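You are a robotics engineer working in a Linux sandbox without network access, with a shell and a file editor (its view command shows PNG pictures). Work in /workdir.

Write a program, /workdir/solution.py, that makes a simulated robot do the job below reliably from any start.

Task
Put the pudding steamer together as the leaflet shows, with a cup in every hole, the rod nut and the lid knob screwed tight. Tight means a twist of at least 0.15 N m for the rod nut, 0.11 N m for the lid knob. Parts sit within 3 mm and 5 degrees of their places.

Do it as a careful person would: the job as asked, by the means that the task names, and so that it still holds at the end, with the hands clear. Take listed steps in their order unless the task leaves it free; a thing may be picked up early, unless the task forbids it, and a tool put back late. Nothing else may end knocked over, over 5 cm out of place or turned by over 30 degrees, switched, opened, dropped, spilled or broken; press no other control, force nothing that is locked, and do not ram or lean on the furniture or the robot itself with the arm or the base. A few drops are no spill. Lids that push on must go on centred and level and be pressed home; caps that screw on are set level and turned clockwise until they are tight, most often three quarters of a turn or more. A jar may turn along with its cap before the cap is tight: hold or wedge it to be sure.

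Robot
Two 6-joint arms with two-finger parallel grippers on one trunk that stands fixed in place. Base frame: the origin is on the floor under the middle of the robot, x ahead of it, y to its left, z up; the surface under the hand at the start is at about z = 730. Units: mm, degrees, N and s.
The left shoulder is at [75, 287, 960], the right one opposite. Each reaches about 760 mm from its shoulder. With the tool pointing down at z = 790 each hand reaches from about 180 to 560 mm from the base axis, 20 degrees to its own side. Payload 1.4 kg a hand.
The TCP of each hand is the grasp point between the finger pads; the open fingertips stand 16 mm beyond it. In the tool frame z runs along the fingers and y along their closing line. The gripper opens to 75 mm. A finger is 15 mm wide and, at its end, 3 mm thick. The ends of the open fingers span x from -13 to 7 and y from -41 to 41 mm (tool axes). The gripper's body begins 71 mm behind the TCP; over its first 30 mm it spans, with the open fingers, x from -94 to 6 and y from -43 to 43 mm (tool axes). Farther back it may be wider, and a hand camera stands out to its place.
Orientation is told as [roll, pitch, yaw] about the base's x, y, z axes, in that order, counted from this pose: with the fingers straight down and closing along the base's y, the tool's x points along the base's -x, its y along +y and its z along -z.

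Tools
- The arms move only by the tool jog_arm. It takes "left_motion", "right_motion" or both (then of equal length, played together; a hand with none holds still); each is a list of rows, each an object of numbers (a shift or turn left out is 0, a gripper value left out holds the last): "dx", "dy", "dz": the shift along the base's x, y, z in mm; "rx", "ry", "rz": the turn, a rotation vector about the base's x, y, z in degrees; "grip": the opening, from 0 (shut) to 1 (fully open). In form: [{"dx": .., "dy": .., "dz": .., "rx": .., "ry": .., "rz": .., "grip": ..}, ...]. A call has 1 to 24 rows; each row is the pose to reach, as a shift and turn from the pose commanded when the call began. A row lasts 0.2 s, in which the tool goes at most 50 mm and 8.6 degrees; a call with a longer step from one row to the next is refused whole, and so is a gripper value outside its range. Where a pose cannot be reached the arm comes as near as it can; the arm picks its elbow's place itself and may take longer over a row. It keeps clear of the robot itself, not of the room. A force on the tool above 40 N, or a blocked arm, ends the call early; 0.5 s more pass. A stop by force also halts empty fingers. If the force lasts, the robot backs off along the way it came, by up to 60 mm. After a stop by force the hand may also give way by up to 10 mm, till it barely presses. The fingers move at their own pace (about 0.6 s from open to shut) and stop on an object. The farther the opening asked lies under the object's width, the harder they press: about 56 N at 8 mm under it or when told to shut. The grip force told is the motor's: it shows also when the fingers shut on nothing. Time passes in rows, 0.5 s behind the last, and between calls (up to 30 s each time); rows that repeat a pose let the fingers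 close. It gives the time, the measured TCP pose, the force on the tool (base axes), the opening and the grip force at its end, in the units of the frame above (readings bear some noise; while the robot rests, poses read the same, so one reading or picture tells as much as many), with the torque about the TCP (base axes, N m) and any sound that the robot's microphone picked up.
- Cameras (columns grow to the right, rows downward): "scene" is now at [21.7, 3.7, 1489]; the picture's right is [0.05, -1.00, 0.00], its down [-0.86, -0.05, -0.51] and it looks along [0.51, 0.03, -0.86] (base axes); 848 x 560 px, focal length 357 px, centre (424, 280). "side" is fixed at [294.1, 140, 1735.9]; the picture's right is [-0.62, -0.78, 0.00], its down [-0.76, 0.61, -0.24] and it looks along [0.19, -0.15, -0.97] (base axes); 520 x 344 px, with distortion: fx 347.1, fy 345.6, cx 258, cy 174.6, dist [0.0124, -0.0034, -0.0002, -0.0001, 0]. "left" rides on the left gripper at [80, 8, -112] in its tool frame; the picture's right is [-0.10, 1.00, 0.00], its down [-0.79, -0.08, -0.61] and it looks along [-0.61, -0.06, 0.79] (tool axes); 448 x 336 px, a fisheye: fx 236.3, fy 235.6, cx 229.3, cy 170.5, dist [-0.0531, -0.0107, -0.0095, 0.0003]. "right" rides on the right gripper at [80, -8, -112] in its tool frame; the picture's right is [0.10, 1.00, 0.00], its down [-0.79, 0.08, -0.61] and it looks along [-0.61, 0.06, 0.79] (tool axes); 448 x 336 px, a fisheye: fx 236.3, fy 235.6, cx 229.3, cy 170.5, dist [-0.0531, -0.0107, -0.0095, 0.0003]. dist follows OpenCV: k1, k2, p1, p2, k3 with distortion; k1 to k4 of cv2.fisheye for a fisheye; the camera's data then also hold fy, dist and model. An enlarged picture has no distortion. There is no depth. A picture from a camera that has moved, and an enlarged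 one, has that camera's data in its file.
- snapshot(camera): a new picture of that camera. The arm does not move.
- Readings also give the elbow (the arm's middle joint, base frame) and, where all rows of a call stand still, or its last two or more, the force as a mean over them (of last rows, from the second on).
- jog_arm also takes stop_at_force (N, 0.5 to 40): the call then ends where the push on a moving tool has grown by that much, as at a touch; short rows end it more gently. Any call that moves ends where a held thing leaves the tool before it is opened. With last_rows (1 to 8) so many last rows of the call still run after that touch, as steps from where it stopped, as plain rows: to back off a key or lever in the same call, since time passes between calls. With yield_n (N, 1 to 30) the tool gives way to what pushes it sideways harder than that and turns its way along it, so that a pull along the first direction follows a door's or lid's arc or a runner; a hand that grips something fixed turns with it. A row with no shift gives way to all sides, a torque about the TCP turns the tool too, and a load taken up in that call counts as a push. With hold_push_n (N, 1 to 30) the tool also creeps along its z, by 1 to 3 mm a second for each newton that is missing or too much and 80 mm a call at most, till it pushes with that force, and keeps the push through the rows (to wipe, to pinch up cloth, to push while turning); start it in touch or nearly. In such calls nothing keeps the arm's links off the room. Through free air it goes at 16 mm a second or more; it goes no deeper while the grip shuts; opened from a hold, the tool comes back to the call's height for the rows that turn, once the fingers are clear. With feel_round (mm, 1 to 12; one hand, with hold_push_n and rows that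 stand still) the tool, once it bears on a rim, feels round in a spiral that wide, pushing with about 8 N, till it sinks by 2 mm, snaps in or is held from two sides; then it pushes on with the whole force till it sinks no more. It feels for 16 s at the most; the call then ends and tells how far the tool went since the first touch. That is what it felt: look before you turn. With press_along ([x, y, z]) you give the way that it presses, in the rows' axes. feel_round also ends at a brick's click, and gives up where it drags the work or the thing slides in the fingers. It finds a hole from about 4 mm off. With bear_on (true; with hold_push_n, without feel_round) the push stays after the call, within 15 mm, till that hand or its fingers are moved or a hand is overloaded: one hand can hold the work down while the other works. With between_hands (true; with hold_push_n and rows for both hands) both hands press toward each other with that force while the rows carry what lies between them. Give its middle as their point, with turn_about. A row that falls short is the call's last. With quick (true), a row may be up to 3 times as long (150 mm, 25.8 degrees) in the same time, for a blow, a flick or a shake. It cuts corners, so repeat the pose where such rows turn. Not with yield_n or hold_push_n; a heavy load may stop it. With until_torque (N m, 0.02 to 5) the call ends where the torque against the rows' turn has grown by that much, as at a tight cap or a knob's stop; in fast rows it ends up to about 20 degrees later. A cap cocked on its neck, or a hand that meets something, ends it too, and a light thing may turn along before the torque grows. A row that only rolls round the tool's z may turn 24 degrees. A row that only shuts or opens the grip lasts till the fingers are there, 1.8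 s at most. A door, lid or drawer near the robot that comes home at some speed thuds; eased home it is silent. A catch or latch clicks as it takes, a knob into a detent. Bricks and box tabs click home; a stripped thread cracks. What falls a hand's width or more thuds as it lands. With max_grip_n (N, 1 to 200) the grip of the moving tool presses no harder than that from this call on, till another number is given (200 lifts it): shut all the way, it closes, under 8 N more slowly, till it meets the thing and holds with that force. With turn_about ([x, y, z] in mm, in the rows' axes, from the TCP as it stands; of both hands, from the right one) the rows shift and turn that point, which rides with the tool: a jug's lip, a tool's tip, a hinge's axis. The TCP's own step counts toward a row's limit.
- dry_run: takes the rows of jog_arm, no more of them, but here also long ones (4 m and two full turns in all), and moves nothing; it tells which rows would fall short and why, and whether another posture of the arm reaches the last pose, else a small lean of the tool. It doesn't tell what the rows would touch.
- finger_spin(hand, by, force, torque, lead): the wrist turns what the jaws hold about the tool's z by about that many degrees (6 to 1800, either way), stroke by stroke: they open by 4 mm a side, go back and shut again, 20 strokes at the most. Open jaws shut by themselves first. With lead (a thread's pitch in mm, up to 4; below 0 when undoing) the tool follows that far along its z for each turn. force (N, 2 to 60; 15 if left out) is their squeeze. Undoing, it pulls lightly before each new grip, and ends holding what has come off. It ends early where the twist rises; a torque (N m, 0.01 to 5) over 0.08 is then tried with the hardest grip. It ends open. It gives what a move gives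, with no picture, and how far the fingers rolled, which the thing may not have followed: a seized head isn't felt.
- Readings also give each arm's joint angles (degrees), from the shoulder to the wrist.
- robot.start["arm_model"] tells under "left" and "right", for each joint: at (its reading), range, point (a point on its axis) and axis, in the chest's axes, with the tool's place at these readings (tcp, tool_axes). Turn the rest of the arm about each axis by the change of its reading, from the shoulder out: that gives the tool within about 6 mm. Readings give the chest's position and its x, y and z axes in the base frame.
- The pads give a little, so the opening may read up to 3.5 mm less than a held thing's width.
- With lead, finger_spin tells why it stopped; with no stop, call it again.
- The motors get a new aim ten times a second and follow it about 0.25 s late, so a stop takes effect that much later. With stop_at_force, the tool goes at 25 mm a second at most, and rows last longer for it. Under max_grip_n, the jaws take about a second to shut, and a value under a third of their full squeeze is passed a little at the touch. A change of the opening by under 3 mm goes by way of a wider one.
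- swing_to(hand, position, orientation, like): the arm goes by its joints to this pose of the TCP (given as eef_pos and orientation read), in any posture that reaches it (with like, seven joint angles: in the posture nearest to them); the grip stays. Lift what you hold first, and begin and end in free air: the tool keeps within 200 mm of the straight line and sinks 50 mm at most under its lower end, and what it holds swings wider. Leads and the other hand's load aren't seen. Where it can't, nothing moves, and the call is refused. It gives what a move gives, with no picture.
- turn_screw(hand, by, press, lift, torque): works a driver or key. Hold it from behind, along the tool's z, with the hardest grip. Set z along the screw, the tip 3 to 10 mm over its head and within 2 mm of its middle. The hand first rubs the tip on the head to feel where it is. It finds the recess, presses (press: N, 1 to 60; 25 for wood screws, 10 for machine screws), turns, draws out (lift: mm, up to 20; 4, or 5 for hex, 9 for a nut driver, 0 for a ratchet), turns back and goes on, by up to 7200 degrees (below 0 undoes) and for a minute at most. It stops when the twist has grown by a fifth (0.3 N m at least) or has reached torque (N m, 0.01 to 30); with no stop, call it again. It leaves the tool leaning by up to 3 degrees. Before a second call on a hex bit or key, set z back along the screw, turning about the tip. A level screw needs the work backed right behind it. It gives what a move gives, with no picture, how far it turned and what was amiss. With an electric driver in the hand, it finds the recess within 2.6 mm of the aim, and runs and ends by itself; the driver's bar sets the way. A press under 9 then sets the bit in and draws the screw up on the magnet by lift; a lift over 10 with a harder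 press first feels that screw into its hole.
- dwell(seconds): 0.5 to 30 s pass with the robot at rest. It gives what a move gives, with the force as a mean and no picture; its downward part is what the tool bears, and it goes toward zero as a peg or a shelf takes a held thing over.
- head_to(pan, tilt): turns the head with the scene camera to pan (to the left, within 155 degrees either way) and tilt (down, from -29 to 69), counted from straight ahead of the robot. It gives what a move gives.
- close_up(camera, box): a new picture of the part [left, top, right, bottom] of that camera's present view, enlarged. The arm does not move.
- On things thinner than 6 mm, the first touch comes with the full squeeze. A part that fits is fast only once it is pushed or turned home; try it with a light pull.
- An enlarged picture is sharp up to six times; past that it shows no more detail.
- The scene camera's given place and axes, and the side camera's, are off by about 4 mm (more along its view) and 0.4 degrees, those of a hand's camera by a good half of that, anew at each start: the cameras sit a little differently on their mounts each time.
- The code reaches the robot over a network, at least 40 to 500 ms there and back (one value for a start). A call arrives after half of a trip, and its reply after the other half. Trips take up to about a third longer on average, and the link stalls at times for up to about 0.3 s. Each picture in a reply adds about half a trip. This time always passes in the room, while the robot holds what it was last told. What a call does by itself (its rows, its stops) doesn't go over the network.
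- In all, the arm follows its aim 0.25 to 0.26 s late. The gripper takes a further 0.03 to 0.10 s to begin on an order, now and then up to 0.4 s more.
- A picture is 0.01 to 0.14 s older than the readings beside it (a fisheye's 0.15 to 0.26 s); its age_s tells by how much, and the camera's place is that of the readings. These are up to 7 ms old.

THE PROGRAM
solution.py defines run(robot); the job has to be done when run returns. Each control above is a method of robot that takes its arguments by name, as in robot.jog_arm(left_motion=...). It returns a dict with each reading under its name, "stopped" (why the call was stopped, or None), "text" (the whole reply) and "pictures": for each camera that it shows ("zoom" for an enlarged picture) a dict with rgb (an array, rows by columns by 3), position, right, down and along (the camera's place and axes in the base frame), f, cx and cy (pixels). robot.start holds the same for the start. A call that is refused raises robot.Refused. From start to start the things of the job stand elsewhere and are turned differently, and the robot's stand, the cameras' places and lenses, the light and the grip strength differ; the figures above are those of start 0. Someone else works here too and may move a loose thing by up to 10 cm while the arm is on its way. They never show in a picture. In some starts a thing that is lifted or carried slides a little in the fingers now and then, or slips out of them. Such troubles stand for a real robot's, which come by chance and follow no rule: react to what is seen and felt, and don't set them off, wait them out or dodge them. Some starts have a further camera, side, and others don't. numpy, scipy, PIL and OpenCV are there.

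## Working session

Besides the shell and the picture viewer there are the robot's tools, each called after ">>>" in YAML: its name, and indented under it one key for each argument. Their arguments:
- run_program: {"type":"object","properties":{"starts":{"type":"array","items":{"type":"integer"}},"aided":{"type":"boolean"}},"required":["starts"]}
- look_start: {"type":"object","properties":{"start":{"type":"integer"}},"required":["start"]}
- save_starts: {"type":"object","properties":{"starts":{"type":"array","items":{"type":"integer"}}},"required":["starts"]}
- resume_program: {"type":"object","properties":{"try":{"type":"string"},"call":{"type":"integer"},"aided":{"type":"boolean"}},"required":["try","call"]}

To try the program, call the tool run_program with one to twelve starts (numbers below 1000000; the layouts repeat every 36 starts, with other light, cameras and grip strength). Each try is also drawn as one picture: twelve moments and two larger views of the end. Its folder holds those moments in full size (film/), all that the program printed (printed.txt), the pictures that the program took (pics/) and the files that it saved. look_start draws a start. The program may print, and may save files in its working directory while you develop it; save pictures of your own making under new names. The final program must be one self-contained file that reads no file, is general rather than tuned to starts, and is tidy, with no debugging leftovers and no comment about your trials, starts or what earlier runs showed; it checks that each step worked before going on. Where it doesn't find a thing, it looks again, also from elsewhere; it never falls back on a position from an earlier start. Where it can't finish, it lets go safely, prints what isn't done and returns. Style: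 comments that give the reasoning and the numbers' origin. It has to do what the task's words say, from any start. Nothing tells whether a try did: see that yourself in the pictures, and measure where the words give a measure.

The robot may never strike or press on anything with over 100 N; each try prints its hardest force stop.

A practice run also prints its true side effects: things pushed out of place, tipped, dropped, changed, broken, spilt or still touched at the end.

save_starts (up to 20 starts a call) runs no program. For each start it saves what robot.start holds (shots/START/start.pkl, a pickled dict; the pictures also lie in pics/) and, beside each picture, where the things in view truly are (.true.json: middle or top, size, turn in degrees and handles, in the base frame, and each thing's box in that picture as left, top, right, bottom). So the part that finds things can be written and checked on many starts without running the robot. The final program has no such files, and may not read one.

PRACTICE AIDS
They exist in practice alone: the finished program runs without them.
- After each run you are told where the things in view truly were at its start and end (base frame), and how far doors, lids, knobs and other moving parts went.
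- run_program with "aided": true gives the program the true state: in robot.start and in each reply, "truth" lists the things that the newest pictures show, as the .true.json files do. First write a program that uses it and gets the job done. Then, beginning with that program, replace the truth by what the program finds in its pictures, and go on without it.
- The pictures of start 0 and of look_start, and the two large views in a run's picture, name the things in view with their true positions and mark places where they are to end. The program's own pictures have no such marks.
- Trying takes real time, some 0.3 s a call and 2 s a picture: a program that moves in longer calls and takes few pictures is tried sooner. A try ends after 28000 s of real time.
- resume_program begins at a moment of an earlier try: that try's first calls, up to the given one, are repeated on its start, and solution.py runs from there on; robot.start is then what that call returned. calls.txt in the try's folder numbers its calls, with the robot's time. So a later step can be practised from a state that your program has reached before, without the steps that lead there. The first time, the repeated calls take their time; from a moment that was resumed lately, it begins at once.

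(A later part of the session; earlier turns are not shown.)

```bash
cd /workdir && ls && wc -l src/*.py dev/*.py && cat src/s1_geometry.py src/s2_parts.py
```

```text
dev
pics
runs
shots
solution.py
src
start0
   109 src/s1_geometry.py
   222 src/s2_parts.py
   226 src/s3_vision.py
   242 src/s4_arm.py
    49 src/s5_scene.py
   200 src/s6_hands.py
    62 dev/aid.py
    49 dev/ba.py
    84 dev/base.py
    58 dev/dims.py
    41 dev/err0.py
    18 dev/err1.py
    20 dev/err2.py
    10 dev/err3.py
    21 dev/exp_nut1.py
    17 dev/exp_nut2.py
    93 dev/fit0.py
    24 dev/fit1.py
    21 dev/geo1.py
    38 dev/kin.py
    38 dev/lib.py
    16 dev/lidfit.py
    23 dev/lidfit2.py
    12 dev/mont.py
    14 dev/odd.py
     6 dev/off.py
    17 dev/range.py
     9 dev/stiff.py
    10 dev/t1.py
    25 dev/t10.py
    11 dev/t11.py
    11 dev/t12.py
    15 dev/t13.py
    17 dev/t2.py
    18 dev/t3.py
    36 dev/t4.py
    26 dev/t5.py
    19 dev/t6.py
    32 dev/t7.py
    13 dev/t8.py
    20 dev/t9.py
     6 dev/tr6.py
  1998 total
import itertools

import cv2
import numpy as np

# ======================================================================================
# Geometry. Poses are 4 x 4 matrices; lengths are in mm and angles in degrees.
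# ======================================================================================

UP = np.array([0.0, 0.0, 1.0])
DOWN = np.diag([-1.0, 1.0, -1.0])  # the tool's axes at orientation [0, 0, 0]
RANDOM = np.random.default_rng(0)


class Trouble(Exception):
    """A step did not work; the message says what was seen or felt."""


def turn(vector):
    """Rotation matrix of a rotation vector."""
    return cv2.Rodrigues(np.radians(np.asarray(vector, float)))[0]


def turn_of(matrix):
    """Rotation vector of a rotation matrix."""
    return np.degrees(cv2.Rodrigues(np.ascontiguousarray(matrix))[0].ravel())


def rx(angle):
    return turn([angle, 0, 0])


def ry(angle):
    return turn([0, angle, 0])


def rz(angle):
    return turn([0, 0, angle])


def pose(rotation=np.eye(3), place=(0, 0, 0)):
    result = np.eye(4)
    result[:3, :3], result[:3, 3] = rotation, place
    return result


def inverse(frame):
    return pose(frame[:3, :3].T, -frame[:3, :3].T @ frame[:3, 3])


def carry(frame, points):
    """Points given in a frame, told in that frame's parent."""
    return np.asarray(points, float) @ frame[:3, :3].T + frame[:3, 3]


def shifted(frame, shift):
    return pose(frame[:3, :3], frame[:3, 3] + shift)


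def turned(frame, rotation, pivot):
    return pose(rotation @ frame[:3, :3], rotation @ (frame[:3, 3] - pivot) + pivot)


def nudged(frame, step, pivot=None):
    """A pose after a step of three shifts and three turns, the turns about the pivot."""
    return shifted(turned(frame, turn(step[3:]), frame[:3, 3] if pivot is None else pivot), step[:3])


def step_between(start, end):
    return np.r_[end[:3, 3] - start[:3, 3], turn_of(end[:3, :3] @ start[:3, :3].T)]


def length(vector):
    return float(np.linalg.norm(vector))


def unit(vectors):
    return vectors / (np.linalg.norm(vectors, axis=-1, keepdims=True) + 1e-12)


def heading(vector):
    return float(np.degrees(np.arctan2(vector[1], vector[0])))


def toward(angle):
    """The level unit vector with this heading."""
    return rz(angle)[:, 0]


def wrap(angle, period=360.0):
    return (angle + period / 2) % period - period / 2


def lean_of(frame):
    """The angle between a pose's z axis and the vertical."""
    return float(np.degrees(np.arccos(np.clip(frame[2, 2], -1, 1))))


def swing(start, end):
    """The shortest rotation that takes one unit vector to another."""
    axis = np.cross(start, end)
    return turn(unit(axis) * np.degrees(np.arctan2(length(axis), start @ end)))


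def tool_axes(yaw, pitch):
    """The tool's axes with the closing line level and the fingers pitched forward from straight down."""
    return rz(yaw) @ ry(-pitch) @ DOWN


# ======================================================================================
# The steamer's parts. Each is a solid of revolution with its origin in the middle of its
# underside; the sizes were measured on the parts in enlarged pictures.
# ======================================================================================

TABLE = 730.0  # the height of the surface, as given
BOARD_THICKNESS = 12.0
BOARD_HALF = np.array([170.0, 319.5])

# Columns of an edge point: where it is, the way its edge runs, the way into the face it bounds,
# a point just off the surface for testing sight, whether that face is the brighter side (+1),
# the darker (-1) or either (0), and by how many mm the drawing may be off.
PLACE, TANGENT, INWARD, PROBE, SHADE, SLACK = slice(0, 3), slice(3, 6), slice(6, 9), slice(9, 12), 12, 13


def edge_rows(place, tangent, inward, probe, shade, slack):
    columns = np.broadcast_arrays(place, tangent, inward, place + probe)
    return np.c_[np.hstack(columns), np.tile([shade, slack], (len(place), 1))]


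def ring(radius, height, kind, shade=0, slack=0.1, centre=(0, 0)):
    """A circular edge: round a face that looks up ("top"), a hole in one ("hole"), or a wall's lower end ("foot")."""
    angles = np.linspace(0, 2 * np.pi, int(np.clip(10 * np.sqrt(radius) - 8, 6, 80)), endpoint=False)
    out = np.stack([np.cos(angles), np.sin(angles), 0 * angles], 1)
    inward, probe = {"top": (-out, 0.5 * UP), "hole": (out, 0.5 * UP), "foot": (UP, 0.5 * out)}[kind]
    return edge_rows([*centre, height] + radius * out, np.cross(UP, out), inward, probe, shade, slack)


def line(start, end, inward, shade=0, slack=0.1, spacing=3.0):
    start, end = np.array(start, float), np.array(end, float)
    count = max(2, int(length(end - start) / spacing))
    places = start + (np.arange(count)[:, None] + 0.5) / count * (end - start)
    return edge_rows(places, unit(end - start), inward, 0.5 * UP - 0.5 * np.array(inward), shade, slack)


def rectangle(near, far, half_width, height, **style):
    """The outline of a level face that runs along x."""
    corners = np.array([[near, -half_width, height], [far, -half_width, height],
                        [far, half_width, height], [near, half_width, height]])
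    return np.concatenate([line(a, b, np.cross(UP, unit(b - a)), **style)
                           for a, b in zip(corners, np.roll(corners, -1, 0))])


class Shape:
    """A turned shape: its outline as (radius, height), its edges, and walls whose contours show."""

    def __init__(self, outline, edges, walls=(), holes=(), dome=()):
        self.outline, self.edges = np.array(outline, float), np.concatenate(edges)
        self.walls, self.holes, self.dome = walls, holes, np.array(dome, float)
        self.radius, self.height = self.outline.max(0)
        # A map, in mm by radius and height, of the distance to the shape with all under it filled in.
        solid = np.zeros((200, 150), np.uint8)
        for (r0, z0), (r1, z1) in zip(self.outline, self.outline[1:]):
            cv2.fillPoly(solid, [np.int32(np.round([(r0, 50), (r0, z0 + 50), (r1, z1 + 50), (r1, 50)]))], 1)
        self.distances = cv2.distanceTransform(1 - solid, cv2.DIST_L2, 5) - cv2.distanceTransform(solid, cv2.DIST_L2, 5)

    def distance(self, points):
        """How far points (in the shape's axes) are from it; below zero inside, and true up to 50 mm."""
        radius, height = np.hypot(points[:, 0], points[:, 1]), points[:, 2]
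        return self.distances[np.clip(height + 50.5, 0, 199).astype(int), np.clip(radius + 0.5, 0, 149).astype(int)]

    def edges_from(self, frame, eye):
        """All edge points, with the contours as they run when seen from the eye."""
        rows = [self.edges]
        local = carry(inverse(frame), eye)
        for (r0, z0), (r1, z1), shade, slack in self.walls:
            taper = (r1 - r0) / (z1 - z0)
            cosine = (r0 + taper * (local[2] - z0)) / (length(local[:2]) + 1e-9)
            if abs(cosine) < 1:
                for side in (-1, 1):
                    out = toward(heading(local) + side * np.degrees(np.arccos(cosine)))
                    rows.append(line(r0 * out + z0 * UP, r1 * out + z1 * UP, -out, shade, slack, 2.5))
        for below, corner, above in zip(self.dome, self.dome[1:], self.dome[2:]):
            # A dome's contour runs where the slope below a corner and the slope above it face different ways.
            points = ring(*corner, "top", 0, 0.4)
            out, sight = -points[:, INWARD], local - points[:, PLACE]
            facing = [(out * sight).sum(1) * dz - sight[:, 2] * dr > 0 for dr, dz in (corner - below, above - corner)]
            points[:, INWARD] -= UP
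            points[:, PROBE] += 0.5 * out
            rows.append(points[facing[0] != facing[1]])
        rows = np.concatenate(rows)
        axes = frame[:3, :3].T
        return np.c_[carry(frame, rows[:, PLACE]), rows[:, TANGENT] @ axes, rows[:, INWARD] @ axes,
                     carry(frame, rows[:, PROBE]), rows[:, SHADE:]]

    def hides(self, points, eye):
        """Whether the shape stands between each point and the eye (both in its own axes)."""
        rays, middle = eye - points, UP * self.height / 2 - points
        share = np.clip((rays * middle).sum(1) / (rays ** 2).sum(1), 0, 1)
        near = np.linalg.norm(middle - share[:, None] * rays, axis=1) < np.hypot(self.radius, self.height / 2)
        result = np.zeros(len(points), bool)
        if len(self.outline) < 2 or not near.any():
            return result
        (x, y, z), (dx, dy, dz) = points[near].T[:, :, None], rays[near].T[:, :, None]
        (r0, z0), (r1, z1) = self.outline[:-1].T, self.outline[1:].T
        level = z0 == z1
        taper = (r1 - r0) / np.where(level, 1, z1 - z0)
        radius, growth = r0 + taper * (z - z0), taper * dz
        a, b, c = dx * dx + dy * dy - growth ** 2, x * dx + y * dy - radius * growth, x * x + y * y - radius ** 2
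        with np.errstate(invalid="ignore", divide="ignore"):
            for sign in (-1, 1):
                t = np.where(level, (z0 - z) / dz, (-b + sign * np.sqrt(b * b - a * c)) / a)
                hit_x, hit_y, hit_z = x + t * dx, y + t * dy, z + t * dz
                reach = np.hypot(hit_x, hit_y)
                hit = (t > 0) & (t < 1) & np.where(level, (reach - r0) * (reach - r1) < 0, (hit_z - z0) * (hit_z - z1) < 0)
                for hole_x, hole_y in self.holes:
                    hit &= np.hypot(hit_x - hole_x, hit_y - hole_y) > HOLE_RADIUS
                result[near] |= hit.any(1)
        return result


HOLE_RADIUS = 21.8
HOLES = [41.0 * toward(angle)[:2] for angle in (0, 120, 240)]
STEAM_HOLES = [radius * toward(angle + side)[:2] for angle in (60, 180, 300)
               for radius, side in ((30, 0), (44, 0), (58, 0), (56, 14), (56, -14))]
DOME = [(75.9, 1), (74.2, 58.9), (71.1, 65.1), (64.3, 69.8), (55.6, 74.6), (42, 80.3), (22, 85.3), (3, 87)]


def plate_edges(height):
    return ([ring(69, height, "top", 1)] + [ring(HOLE_RADIUS, height, "hole", 1, centre=hole) for hole in HOLES]
            + [ring(2, height, "hole", 1, 0.2, hole) for hole in STEAM_HOLES])


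def bore_edges(height):
    """The mouth of the tube or of the flat tier's hub: a bright face, a chamfer and the dark bore."""
    return [ring(8, height, "top", 1), ring(5.6, height, "hole", 1, 0.15), ring(4.4, height - 1.3, "hole", 1, 0.15)]


SHAPES = {
    "board": Shape([(0, 0)], [rectangle(-BOARD_HALF[0], BOARD_HALF[0], BOARD_HALF[1], 0, slack=1.0, spacing=15)]),
    "pan": Shape([(0, 0), (72, 0), (74, 32), (80, 34), (81, 45.3), (79, 45.3), (78, 34), (72, 34), (71, 2), (0, 2)],
                 [ring(81, 45.3, "top", 1, 0.3)] + [rectangle(*ends, 19.5, 29.5, slack=0.8) for ends in ((-103, -60), (60, 103))]),
    "footed tier": Shape([(0, 23.7), (69, 23.7), (69, 25.7), (4, 25.7), (4, 92), (3, 93.4), (0, 93.4)],
                         plate_edges(25.7) + [ring(3, 93.4, "top", 1)], [((4, 28), (4, 91), 0, 0.1)], HOLES),
    "flat tier": Shape([(4.4, 0), (69, 0), (69, 2.2), (8, 2.2), (8, 16), (5.6, 16), (4.4, 14.7), (4.4, 0)],
                       plate_edges(2.2) + bore_edges(16), [((8, 3), (8, 16), 0, 0.1)], HOLES),
    "cup": Shape([(0, 0), (16.6, 0), (21.2, 19.8), (24.7, 20), (24.7, 30), (25.5, 31.3), (23.9, 31.3), (23.9, 21), (20.4, 21),
                  (15.6, 1), (0, 1)],
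                 [ring(25.6, 31.3, "top", 1, 0.2), ring(20.4, 21, "hole", 0, 0.2), ring(15.4, 1, "top", 0, 0.3),
                  ring(24.7, 20, "foot", 0, 0.4), ring(16.6, 0, "foot", 0, 0.4)],
                 [((16.6, 0), (21.2, 19.8), 0, 0.4), ((24.7, 20), (24.7, 30), 0, 0.4)]),
    "tube": Shape([(4.4, 0), (8, 0), (8, 40), (5.6, 40), (4.4, 38.7), (4.4, 0)],
                  bore_edges(40) + [ring(8, 0, "foot")], [((8, 1), (8, 39), 0, 0.1)]),
    "nut": Shape([(4.1, 0), (9, 0), (9, 5), (12.4, 5), (12.4, 17), (11.5, 17.7), (4.1, 17.7), (4.1, 0)],
                 [ring(12.3, 17.2, "top", 1, 0.4), ring(4.1, 17.7, "hole", 1), ring(12.4, 5, "foot", 0, 0.4),
                  ring(9, 0, "foot", 0, 0.2)], [((12.5, 5), (12.5, 17), 0, 0.3), ((9, 0), (9, 5), 0, 0.2)]),
    "lid": Shape(DOME + [(3, 98), (0, 98)], [ring(75.9, 1, "foot", 0, 0.4), ring(2.8, 98, "top", 0, 0.2)],
                 [(*DOME[:2], 0, 0.4), ((3, 87.5), (3, 97.5), 0, 0.1)], dome=DOME),
    "knob": Shape([(0, 0), (10.8, 0), (10.8, 12), (16, 14), (16, 24.2), (13.1, 27.2), (0, 27.2)],
                  [ring(13.1, 27.2, "top"), ring(16, 24.2, "top"), ring(16, 14, "foot", -1, 0.3),
                   ring(10.8, 0, "foot", -1, 0.3)], [((16, 14), (16, 24), -1, 0.1), ((10.8, 0), (10.8, 12), -1, 0.2)]),
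}


# Upright posts that stand for what is not round, each as (x, y, radius, height): the pan's handles and the board's pegs.
POSTS = {"pan": [(side * x, y, 11, 30) for side in (-1, 1) for x in (80, 94) for y in (-10, 10)],
         "board": [(-110, y, 5, 12) for y in (-142, -202)]}


class Gripper:
    """The gripper at one opening, in the tool's axes. A finger is a three-cornered plate: its edge on the
    camera's side is straight, its end 10 mm wide and 3 mm thick, and its far edge slants back at 45 degrees."""

    def __init__(self, opening):
        self.half = opening / 2

    @staticmethod
    def thickness(depth):
        return np.interp(depth, [-50, -10, 16], [24, 7.7, 2.9])

    def edges_from(self, frame, eye):
        """The fingers' outline as the hand's camera sees it; this is only used in the tool's axes."""
        rows = []
        for side in (-1, 1):
            tip, knee, root = ([5.5, side * (self.half + self.thickness(z)), z] for z in (16, -10, -30))
            across = np.array([0, side, 0])
            rows += [line(tip, knee, -across, -1, 0.2, 1.5), line(knee, root, -across, -1, 0.3, 1.5),
                     line([5.5, side * self.half, 16], tip, -UP, -1, 0.1, 0.5),
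                     line([-4.5, side * self.half, 16], [-40, side * self.half, -20], across, -1, 0.3)]
        return np.concatenate(rows)

    def hides(self, points, eye):
        """Whether a finger or the body, each grown by 1.5 mm, stands between each point and the eye."""
        blocks = [[((1, 0, 0), 7), ((0, 0, 1), 17.5), ((-1, 0, 1.1), 24), ((0, -side, 0), 1.5 - self.half),
                   ((0, side, 0.3), self.half + 9.2), ((0, 0, -1), 70)] for side in (-1, 1)]
        blocks.append([((1, 0, 0), 9), ((-1, 0, 0), 96), ((0, 1, 0), 65), ((0, -1, 0), 65), ((0, 0, 1), -56), ((0, 0, -1), 200)])
        result = np.zeros(len(points), bool)
        for block in blocks:
            normals, limits = (np.array(column, float) for column in zip(*block))
            rate = (eye - points) @ normals.T + 1e-9
            crossing = (limits - points @ normals.T) / rate
            result |= np.where(rate < 0, crossing, 0).max(1).clip(0) < np.where(rate > 0, crossing, 1).min(1).clip(None, 1)
        return result

    def points(self):
        """Points on the fingers, the body and the camera, for keeping clear of things."""
        rim = [(5.5, z) for z in range(16, -57, -8)] + [(-4.5 - s, 16 - s) for s in range(0, 45, 5)] + [(-64, -38), (-80, -48)]
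        fingers = [(x, side * (self.half + outer * self.thickness(z)), z) for x, z in rim for side in (-1, 1) for outer in (0, 1)]
        body = itertools.product((-94, -70, -45, -20, 6), (-50, -25, 0, 25, 50), (-58, -100))
        camera = itertools.product((65, 82, 99), (-22, 0, 22), (-100, -118, -136))
        return np.array(fingers + list(body) + list(camera), float)


KNOWN = np.array([0.4, 0.4, 0.2, 0.15, 0.15, 0.3])  # the doubt in the pose of a part at rest that has been seen well


class Body:
    """Anything with a pose; a part also has a name and a shape."""

    def __init__(self, frame, name=None, shape=None):
        self.pose, self.name, self.shape = frame, name, shape or SHAPES.get(name)
        self.doubt = KNOWN  # standard deviations of the pose: three shifts and three turns, in the base's axes
        self.on = None  # the part it has been fitted to

    def place(self, height=0.0):
        """The point on its axis at this height."""
        return carry(self.pose, height * UP)

    def middle(self):
        return self.place(self.shape.height / 2)
```

```bash
cd /workdir && cat src/s3_vision.py src/s4_arm.py
```

```text
# ======================================================================================
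# Seeing. Everything is measured in one way: the edges of known shapes are drawn into a
# picture, and the poses that are free are changed till they lie on the picture's edges.
# ======================================================================================

class Picture:
    """One picture with its lens, and its edges at several scales."""

    def __init__(self, data):
        self.rgb = np.asarray(data["rgb"])
        self.height, self.width = self.rgb.shape[:2]
        self.focal = np.array([data["f"], data.get("fy", data["f"])], float)
        self.centre = np.array([data["cx"], data["cy"]], float) - 0.5  # told from a pixel's corner
        self.fisheye = data["dist"] if data.get("model") == "fisheye" else None
        left, _, right = np.linalg.svd(np.array([data["right"], data["down"], data["along"]]).T)
        self.pose = pose(left @ right, data["position"])
        # Brightness, and blue against red: the hue tells steel from the board and from wood
        # even where they are equally bright. Red and green weigh most, as the board is blue.
        red, green, blue = np.moveaxis(self.rgb.astype(np.float32), 2, 0)
        self.tones = np.dstack([0.5 * red + 0.4 * green + 0.1 * blue, 0.9 * (blue - red)])
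        self.slopes = self.slopes_of(self.tones, 0.8)
        self.fields = {}

    @staticmethod
    def slopes_of(tones, blur):
        smooth = cv2.GaussianBlur(tones, (0, 0), blur)
        return np.dstack([cv2.Scharr(smooth, cv2.CV_32F, 1, 0), cv2.Scharr(smooth, cv2.CV_32F, 0, 1)]) / 32

    def field(self, level):
        """Edge directions at 1 / 2^level of the size: two channels unsigned, two signed."""
        if level not in self.fields:
            tones = self.tones
            for _ in range(level):
                tones = cv2.pyrDown(tones)
            slopes = self.slopes_of(tones, 0.7)
            across, along = slopes[..., :2], slopes[..., 2:]
            power = (slopes ** 2).sum(2) + 4.0 ** 2  # grain gives slopes of up to about 4 levels a pixel
            field = np.dstack([(across ** 2 - along ** 2).sum(2) / power, 2 * (across * along).sum(2) / power,
                               across[..., 0] / np.sqrt(power), along[..., 0] / np.sqrt(power)])
            self.fields[level] = cv2.GaussianBlur(field, (0, 0), 0.8)
        return self.fields[level]

    def project(self, points):
        """Pixels of points given in the camera's axes; those out of the lens's field land far outside."""
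        flat, depth = points[..., :2], points[..., 2:]
        if self.fisheye is None:
            return np.where(depth > 5, self.centre + self.focal * flat / np.maximum(depth, 5), -1e4)
        radius = np.linalg.norm(flat, axis=-1, keepdims=True) + 1e-9
        angle = np.arctan2(radius, depth)
        bent = angle * (1 + sum(k * angle ** (2 * i + 2) for i, k in enumerate(self.fisheye)))
        return np.where(angle < 1.0, self.centre + self.focal * flat * bent / radius, -1e4)  # black from 1.03 rad on

    def inside(self, pixels, margin=3):
        return ((pixels > margin) & (pixels < [self.width - 1 - margin, self.height - 1 - margin])).all(-1)


def sample(image, pixels):
    """Values of an image at a two-dimensional array of pixels."""
    return cv2.remap(image, pixels.astype(np.float32), None, cv2.INTER_LINEAR, borderMode=cv2.BORDER_CONSTANT)


class Freedom:
    """How some bodies may have moved together: each column of the basis is one standard deviation."""

    def __init__(self, bodies, basis, pivot=None):
        self.bodies = bodies
        self.pivot = bodies[0].pose[:3, 3].copy() if pivot is None else pivot
        basis = np.asarray(basis, float)
        self.basis = np.diag(basis)[:, basis > 0] if basis.ndim == 1 else basis


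class Fit:
    """The poses that make the drawn edges of some parts meet the edges in pictures from one camera.
    Screens only hide things. Minor freedoms are too small to be searched; they only take up small errors."""

    def __init__(self, pictures, camera, parts, freedoms, screens=(), minor=()):
        self.pictures, self.camera, self.parts, self.screens = pictures, camera, list(parts), list(screens)
        self.freedoms, self.major = list(freedoms) + list(minor), len(freedoms)
        self.columns = np.cumsum([0] + [freedom.basis.shape[1] for freedom in self.freedoms])
        self.state = np.zeros(self.columns[-1])  # in standard deviations
        self.spread = np.eye(len(self.state))
        self.views = []

    def pose_of(self, body, minor=True):
        result = body.pose
        for index in reversed(range(len(self.freedoms) if minor else self.major)):
            freedom, state = self.freedoms[index], self.state[self.columns[index]:self.columns[index + 1]]
            if body in freedom.bodies:
                result = nudged(result, freedom.basis @ state, freedom.pivot)
        return result

    def draw(self):
        """Find the edge points in sight, their pixels, and how these move with the state."""
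        camera = self.pose_of(self.camera)
        eye, to_camera = camera[:3, 3], inverse(camera)
        poses = {body: self.pose_of(body) for body in self.parts + self.screens}
        edges = [part.shape.edges_from(poses[part], eye) for part in self.parts]
        owner = np.repeat(np.arange(len(edges)), [len(rows) for rows in edges])
        edges = np.concatenate(edges)
        wanted = np.any([picture.inside(picture.project(carry(to_camera, edges[:, PLACE])))
                         for picture in self.pictures], axis=0)
        for body, frame in poses.items():
            if body in self.parts and isinstance(body.shape, Gripper):
                continue  # only its outline is drawn
            back = inverse(frame)
            wanted[wanted] = ~body.shape.hides(carry(back, edges[wanted, PROBE]), carry(back, eye))
        edges, owner = edges[wanted], owner[wanted]
        motion = np.zeros((len(edges), 3, len(self.state)))
        for freedom, first, last in zip(self.freedoms, self.columns, self.columns[1:]):
            share = np.array([float(part in freedom.bodies) - (self.camera in freedom.bodies) for part in self.parts])
            lever = (edges[:, PLACE] - freedom.pivot)[:, :, None]
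            swept = np.cross(np.radians(freedom.basis[3:])[None], lever, axis=1)
            motion[:, :, first:last] = share[owner, None, None] * (freedom.basis[:3] + swept)
        self.views = []
        for picture in self.pictures:
            pixels = picture.project(carry(to_camera, edges[:, PLACE]))
            seen = picture.inside(pixels)
            rows, pixels = edges[seen], pixels[seen]
            lens = np.stack([picture.project(carry(to_camera, rows[:, PLACE] + 0.01 * axis)) - pixels
                             for axis in np.eye(3)], axis=2) / 0.01
            normal = unit(np.einsum("nij,nj->ni", lens, rows[:, TANGENT])) @ [[0, 1], [-1, 0]]
            normal *= np.where(np.einsum("ni,nij,nj->n", normal, lens, rows[:, INWARD]) < 0, -1, 1)[:, None]
            self.views.append(dict(picture=picture, pixels=pixels, normal=normal, owner=owner[seen],
                                   motion=lens @ motion[seen], edges=rows,
                                   noise=np.hypot(0.3, rows[:, SLACK] * np.linalg.norm(lens, axis=(1, 2)) / 1.4)))

    def score(self, steps, blur):
        """How well edges of the right direction lie under the drawn ones, for each trial step."""
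        total, count = np.zeros(len(steps)), 0
        for view in self.views:
            if not len(view["pixels"]):
                continue
            every = slice(None, None, 1 + len(view["pixels"]) // 250)
            zoom = view["picture"].focal[0] / min(picture.focal[0] for picture in self.pictures)
            level = int(np.clip(np.round(np.log2(blur * zoom)), 0, 4))
            pixels = view["pixels"][every] + np.einsum("nij,kj->kni", view["motion"][every], steps, optimize=True)
            x, y = view["normal"][every].T
            shade = view["edges"][every, SHADE]
            wanted = np.stack([x * x - y * y, 2 * x * y, shade * x, shade * y], 1).astype(np.float32)
            total += sample(view["picture"].field(level), pixels / 2 ** level).reshape(len(steps), -1) @ wanted.ravel()
            count += len(wanted)
        return total / max(count, 1)

    def search(self):
        """Try random states from the whole doubt, then ever nearer round the best, on ever finer edges."""
        self.draw()
        widest = min(picture.focal[0] for picture in self.pictures)
        rows = np.concatenate([np.einsum("ni,nij->nj", view["normal"], view["motion"])
                               * widest / view["picture"].focal[0] for view in self.views])
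        if len(rows) < 8:
            return self
        rows[:, self.columns[self.major]:] = 0
        power, ways = np.linalg.eigh(rows.T @ rows / len(rows))
        power, ways = power[-self.columns[self.major]:], ways[:, -self.columns[self.major]:]
        effect = np.sqrt(np.maximum(power, 1e-9))  # pixels for one standard deviation along each way
        finest = widest / max(picture.focal[0] for picture in self.pictures)
        blur, seeds, width = max(effect.max() / 4, finest), np.zeros((1, len(effect))), 1.3 * np.ones(len(effect))
        tries = int(np.clip(150 * np.prod(np.maximum(effect / blur, 1)), 200, 5000))
        while True:
            steps = seeds[:, None] + RANDOM.normal(size=(len(seeds), tries, len(effect))) * width * (effect > blur / 3)
            steps[:, 0] = seeds
            steps = steps.reshape(-1, len(effect))
            merit = self.score(steps @ ways.T, blur) - 0.004 * ((self.state + steps @ ways.T) ** 2).sum(1)
            order = np.argsort(-merit)
            kept = [order[0]]
            for index in order[1:300]:
                if len(kept) < 8 and np.linalg.norm((steps[kept] - steps[index]) * effect, axis=1).min() > 1.5 * blur:
                    kept.append(index)
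            if blur < 0.75 * finest:
                break
            seeds, tries, width, blur = steps[kept], 120, np.minimum(0.7, 0.6 * blur / effect), blur * 0.6
        self.state = self.state + ways @ steps[order[0]]
        return self

    @staticmethod
    def match(view, reach):
        """Distance along each normal to the likeliest edge within reach, and that edge's strength."""
        offsets = np.linspace(-1, 1, 25) * reach[:, None]
        slopes = sample(view["picture"].slopes, view["pixels"][:, None] + offsets[..., None] * view["normal"][:, None])
        x, y = view["normal"].T[:, :, None, None]
        across, along = slopes[..., :2] * x + slopes[..., 2:] * y, slopes[..., 2:] * x - slopes[..., :2] * y
        strength = np.linalg.norm(across, axis=2)
        merit = np.sqrt(np.maximum(strength - np.linalg.norm(along, axis=2), 0))
        merit *= np.where(across[..., 0] * view["edges"][:, SHADE, None] < 0, 0.4, 1.0)
        merit *= np.exp(-(offsets / reach[:, None]) ** 2)
        peak = (strength[:, 1:-1] >= strength[:, :-2]) & (strength[:, 1:-1] > strength[:, 2:])
        best, each = (merit[:, 1:-1] * peak).argmax(1) + 1, np.arange(len(reach))
        before, at, after = (strength[each, best + k] for k in (-1, 0, 1))
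        fine = np.clip(0.5 * (before - after) / (before - 2 * at + after - 1e-9), -1, 1) * reach / 12
        found = peak[each, best - 1] & (at > 1.5 * np.linalg.norm(along[each, best], axis=1))
        return offsets[each, best] + fine, at * found

    def refine(self, reaches=(5, 3.5, 2.5, 2, 2)):
        """Least squares on the distances to the nearest edges; those far off count for little."""
        for reach in reaches:
            self.draw()
            self.views = [view for view in self.views if len(view["pixels"])]
            if not self.views:
                break
            for view in self.views:
                view["gap"], view["strength"] = self.match(view, reach + 1.5 * view["noise"])
                view["rows"] = np.einsum("ni,nij->nj", view["normal"], view["motion"])
            rows, gap, noise, strength, owner = (np.concatenate([view[key] for view in self.views])
                                                 for key in ("rows", "gap", "noise", "strength", "owner"))
            # A part's errors go together, so however many points it has, they count as 30 at most.
            trust = strength ** 2 / (strength ** 2 + 5.0 ** 2)
            trust *= np.minimum(1, 30 / (np.bincount(owner, trust) + 1e-9))[owner] / noise ** 2
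            step = np.zeros(len(self.state))
            for tolerance in (0.6 * reach, 0.4 * reach, 0.25 * reach, 0.2 * reach):
                weight = trust / (1 + ((gap - rows @ step) / (tolerance + 1.5 * noise)) ** 2) ** 2
                self.spread = np.linalg.inv(rows.T @ (rows * weight[:, None]) + np.eye(len(step)))
                step = self.spread @ (rows.T @ (weight * gap) - self.state)
            self.state = self.state + step
            for view in self.views:
                view["met"] = (view["strength"] > 2.5) & (abs(view["gap"] - view["rows"] @ step) < 0.4 + 1.5 * view["noise"])
        return self

    def count(self, part):
        return sum(int((view["owner"] == self.parts.index(part)).sum()) for view in self.views)

    def support(self, part):
        """The share of a part's edge points in sight that lie on an edge of the picture."""
        met = sum(int(view["met"][view["owner"] == self.parts.index(part)].sum()) for view in self.views)
        return met / max(self.count(part), 10)


# ======================================================================================
# The arms. Their readings are off by up to 10 mm and 6 degrees, so each arm learns its own
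# errors from its camera, and all poses below are true ones unless they are called "read".
# ======================================================================================

# Joint ranges and link lengths are those of robot.start["arm_model"]; its third joint never moves.
JOINT_RANGE = np.array([[-148, 173], [-88, 118], [2, 175], [-88, 88], [2, 178], [-118, 118]], float)
UPPER_ARM, FOREARM, WRIST, HAND = 264.0, np.array([245.0, 0, 60]), 74.0, np.array([44.0, 0, 166.35])
FULL_OPENING = 75.0
FRICTION_LAG = np.array([0.12, 0.33, 0.25, 0.3, 0.28, 0.2])  # by how much each joint trails its command, as measured
STIFFNESS = np.array([1.4, 1.4, 1.4, 0.2, 0.2, 0.2])  # N m a degree, from the torque readings against that lag

# What an arm's errors are made of, each with its usual size and its spread. The load is the hand's own
# weight: it bends the joints, and lays the two last ones against one side of their play.
ERROR_GROUPS = dict(zero=([0, 0, 1, 0, 0, 0], [1.5, 1.5, 1.8, 2.2, 1.5, 2.2]), bend=([0, -0.2, 0.7, 1, 3], [0.3, 0.5, 1, 1, 3]),
                    play=([0, 0], [0.2, 0.2]), frame=([2, 0, 0, 0, -0.8, 0], [5, 5, 4, 0.4, 0.4, 0.5]),
                    tool=([0] * 6, [1.2, 1.2, 1.2, 0.3, 0.3, 0.3]), local=([0] * 6, [0.9, 0.9, 0.7, 0.2, 0.2, 0.2]))
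USUAL_ERRORS, ERROR_SPREAD = (np.concatenate(column).astype(float) for column in zip(*ERROR_GROUPS.values()))
LOCAL = slice(-6, None)  # what no joint error explains holds only near the posture in which it was seen


class Link:
    """The robot, with its newest readings."""

    def __init__(self, robot):
        self.robot, self.readings = robot, robot.start

    def call(self, control, **arguments):
        try:
            reply = getattr(self.robot, control)(**arguments)
        except self.robot.Refused as refusal:
            raise Trouble(f"{control} was refused: {refusal}") from None
        if "left_eef_pos" in reply:
            self.readings = reply
        return reply

    def snapshot(self, camera):
        return self.call("snapshot", camera=camera)["pictures"][camera]

    def close_up(self, camera, box):
        return self.call("close_up", camera=camera, box=[int(edge) for edge in box])["pictures"]["zoom"]


class Arm:
    def __init__(self, link, name):
        self.link, self.name, self.side = link, name, 1 if name == "left" else -1
        self.shoulder = np.array(link.readings["chest position"]) + [60, 300 * self.side, 0]
        self.aim = self.read()  # the pose last commanded, from which a call's rows are counted
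        self.target, self.way = self.joints(), np.zeros(6)  # the posture it was meant to give; how each joint last turned
        self.errors, self.doubt = USUAL_ERRORS.copy(), np.diag(ERROR_SPREAD ** 2)
        self.seen_at = self.joints()
        self.mount = inverse(self.aim) @ Picture(link.readings["pictures"][name]).pose  # the camera, in the tool's axes
        self.held = None  # the part in the fingers, with its pose in the tool's axes

    # ---- readings ----

    def reading(self, what):
        return self.link.readings[f"{self.name}_{what}"]

    def read(self):
        roll, pitch, yaw = self.reading("orientation")
        return pose(rz(yaw) @ ry(pitch) @ rx(roll) @ DOWN, self.reading("eef_pos"))

    def joints(self):
        joints = self.inverse_kinematics(self.read())
        return np.delete(self.reading("joint angles"), 2) if joints is None else joints

    def opening(self):
        return self.reading("width")

    def pose(self):
        return self.true_pose(self.joints())

    # ---- kinematics ----

    def chain(self, joints):
        """The tool's pose, and for joints 2 to 6 a point on the axis and the axis."""
        swivel = rz(-self.side * joints[0])
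        forward = swivel @ ry(joints[1:4].sum() - 180)
        second = self.shoulder + 20 * swivel[:, 0]
        elbow = second + swivel @ ry(joints[1]) @ (UPPER_ARM * UP)
        fourth = elbow + swivel @ ry(joints[1] + joints[2] - 90) @ FOREARM
        wrist = fourth - WRIST * forward[:, 2]
        axes = forward @ rx(self.side * (joints[4] - 90)) @ rz(self.side * joints[5]) @ DOWN
        return (pose(axes, wrist + axes @ HAND), np.array([second, elbow, fourth, wrist, wrist]),
                np.array([swivel[:, 1]] * 3 + [self.side * forward[:, 0], -self.side * axes[:, 2]]))

    def inverse_kinematics(self, read):
        wrist = read[:3, 3] - read[:3, :3] @ HAND - self.shoulder
        swivel = heading(wrist)
        rest = rz(-swivel) @ read[:3, :3] @ DOWN
        pitch = np.arctan2(rest[0, 2], rest[2, 2])
        out, up = length(wrist[:2]) - 20 + WRIST * np.sin(pitch), wrist[2] + WRIST * np.cos(pitch)
        forearm = length(FOREARM)
        cosine = (out ** 2 + up ** 2 - UPPER_ARM ** 2 - forearm ** 2) / (2 * UPPER_ARM * forearm)
        if abs(cosine) >= 1:
            return None
        bend = np.arccos(cosine)
        second = np.degrees(np.arctan2(out, up) - np.arctan2(forearm * np.sin(bend), UPPER_ARM + forearm * cosine))
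        third = np.degrees(bend + np.arctan2(FOREARM[2], FOREARM[0]))
        return np.array([-self.side * swivel, second, third, np.degrees(pitch) + 180 - second - third,
                         90 - self.side * np.degrees(np.arcsin(rest[1, 2])), self.side * heading(rest[1, 1::-1])])

    def true_pose(self, joints, errors=None):
        if errors is None:
            errors = self.errors.copy()
            errors[LOCAL] *= self.nearness(joints)
        zero, bend, play, frame, tool, local = np.split(errors, [6, 11, 13, 19, 25])
        read, points, axes = self.chain(joints)
        # The weights (N) of upper arm, forearm, wrist and hand are rough: only the course of the load matters.
        weights, places = np.array([10, 9, 4.5, 10]), np.r_[(points[:3] + points[1:4]) / 2, [carry(read, [-39, 0, -96])]]
        levers = places[None] - points[:, None]
        borne = weights * (np.arange(4) >= np.array([0, 1, 2, 3, 3])[:, None])
        load = (borne * (levers[..., 0] * axes[:, None, 1] - levers[..., 1] * axes[:, None, 0])).sum(1) / 1000
        bent = joints + zero + np.r_[0, bend * load] + np.r_[0, 0, 0, 0, play * np.tanh(load[3:] / [0.05, 0.01])]
        result = self.chain(bent)[0] @ pose(turn(tool[3:]), tool[:3])
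        return nudged(nudged(result, frame, np.array([450, 0, TABLE + 100])), local)

    def nearness(self, joints):
        return np.exp(-(length(joints - self.seen_at) / 35) ** 2)

    def joints_for(self, goal, margin=0.0):
        """The joint readings that put the tool truly at the goal; None if it is out of reach."""
        read = goal
        for _ in range(3):
            joints = self.inverse_kinematics(read)
            if joints is None:
                return None
            read = goal @ inverse(self.true_pose(joints)) @ read
        joints = self.inverse_kinematics(read)
        if joints is None or (abs(joints - JOINT_RANGE.mean(1)) > np.ptp(JOINT_RANGE, axis=1) / 2 - margin).any():
            return None
        # The elbow is straight at 14 degrees; near there the hand can hardly be steered.
        return joints if joints[2] > 20 + 3 * margin else None

    def reaches(self, *goals, margin=4.0):
        return all(self.joints_for(goal, margin) is not None for goal in goals)

    # ---- learning the errors ----

    def expect(self):
        """The tool's pose now, its covariance, and how it depends on the errors."""
        joints = self.joints()
        fade = np.ones(len(self.errors))
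        fade[LOCAL] = 0.9 * self.nearness(joints)
        self.errors = self.errors * fade
        self.doubt = self.doubt * np.outer(fade, fade) + np.diag((1 - fade ** 2) * ERROR_SPREAD ** 2)
        self.seen_at = joints
        now = self.true_pose(joints, self.errors)
        slopes = np.array([step_between(now, self.true_pose(joints, self.errors + 0.05 * change)) / 0.05
                           for change in np.eye(len(self.errors))]).T
        return now, slopes @ self.doubt @ slopes.T, slopes

    def learn(self, slopes, before, step, after):
        """Take in that the tool was seen a step from where it was expected, and its covariance shrank."""
        gain = self.doubt @ slopes.T @ np.linalg.inv(before)
        self.errors = self.errors + gain @ step
        self.doubt = self.doubt - gain @ (before - after) @ gain.T

    # ---- moving ----

    def give(self, joints):
        """The degrees by which each joint gives way when the tool presses down with 1 N."""
        tool, points, axes = self.chain(joints)
        return np.r_[0, -np.cross(axes, tool[:3, 3] - points)[:, 2]] / 1000 / STIFFNESS

    def send(self, aims, grip=None, **options):
        """Command these read poses, one a row, or more rows where a step is longer than a row may be."""
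        poses = []
        for start, end in zip([self.aim] + aims, aims):
            step = step_between(start, end)
            count = 1 + int(max(length(step[:3]) / 48, length(step[3:]) / 8.4))
            poses += [nudged(start, step * (k + 1) / count) for k in range(count)]
        for first in range(0, len(poses), 24):
            rows = [dict(zip(("dx", "dy", "dz", "rx", "ry", "rz"), step_between(self.aim, aim).tolist()))
                    for aim in poses[first:first + 24]]
            if grip is not None:
                rows[0]["grip"] = float(np.clip(grip / FULL_OPENING, 0, 1))
            reply = self.link.call("jog_arm", **{f"{self.name}_motion": rows}, **options)
            self.aim = poses[first + len(rows) - 1]
            why = reply["stopped"] or reply.get(f"{self.name} hand out of reach, approached as far as the arm can")
            if why:
                self.aim, self.target, self.way = self.read(), self.joints(), np.zeros(6)
                if "until_torque" in options and "torque" in why:
                    return why
                raise Trouble(f"the {self.name} arm stopped: {why}")

    def follow(self, postures, pace=35.0, grip=None, press=0.0, **options):
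        """Go by the joints through these postures, at about pace mm and 7.5 degrees a row, pressing down with so many N.
        Each joint is commanded ahead by its friction lag."""
        aims = []
        for end in postures:
            step = step_between(self.chain(self.target)[0], self.chain(end)[0])
            count = 1 + int(max(length(step[:3]) / pace, length(step[3:]) / 7.5, abs(end - self.target).max() / 9))
            self.way = np.clip(self.way + (end - self.target) / FRICTION_LAG, -1, 1)
            for joints in np.linspace(self.target, end, count + 1)[1:]:
                aims.append(self.chain(joints + self.way * FRICTION_LAG + press * self.give(joints))[0])
            self.target = end
        return self.send(aims + aims[-1:], grip, **options)  # the last pose twice, to be at rest for a picture

    def postures(self, goals):
        postures = [self.joints_for(goal) for goal in goals]
        if any(joints is None for joints in postures):
            raise Trouble(f"the {self.name} arm cannot reach {np.round(goals[-1][:3, 3])}")
        return postures

    @staticmethod
    def straight(start, goal):
        step = step_between(start, goal)
        count = 1 + int(max(length(step[:3]) / 15, length(step[3:]) / 7))
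        return [nudged(start, step * (k + 1) / count) for k in range(count)]

    def slide(self, goal, pace=15.0, **options):
        """Go to the goal along a straight line."""
        self.follow(self.postures(self.straight(self.true_pose(self.target), goal)), pace, **options)

    def miss(self):
        """The step from where the tool was sent to where it is."""
        return step_between(self.chain(self.target)[0], self.read())

    def trim(self, share=1.0):
        """In free air, take the miss as a fault of the command: the weight of a load, or a call that was cut short."""
        self.aim = nudged(self.aim, share * self.miss())

    def land(self, goal, tolerance=1.5, tries=4, point=(0, 0, 0), rise=8.0):
        """Bring a point of the tool to rest at its goal in free air. Returns by how far it missed, sideways.
        Each try arrives from above, as the joints only get over their sticking with a run-up."""
        end, above = self.postures([goal, shifted(goal, rise * UP)])
        run_up = np.where(above - end < -0.1, -1, 1) * np.maximum(abs(above - end), 2.5 * FRICTION_LAG)
        for attempt in range(tries):
            self.follow([end + run_up, end + run_up, end + run_up / 2, end], 7.0)
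            gap = carry(self.pose(), point) - carry(goal, point)
            if length(gap) > (12 if attempt else 30):
                raise Trouble(f"the {self.name} hand is held up {length(gap):.0f} mm from its goal")
            if length(gap[:2]) < tolerance and abs(gap[2]) < 1 + tolerance:
                break
            self.trim(1.0 if length(gap) > 2.5 else 0.6)
        return length(gap[:2])

    def grip(self, opening, force=200.0):
        """Open or shut the fingers. The command gives up its lead, or the jolt would let the joints creep on."""
        self.send([self.chain(self.target)[0]], opening, max_grip_n=force)
```

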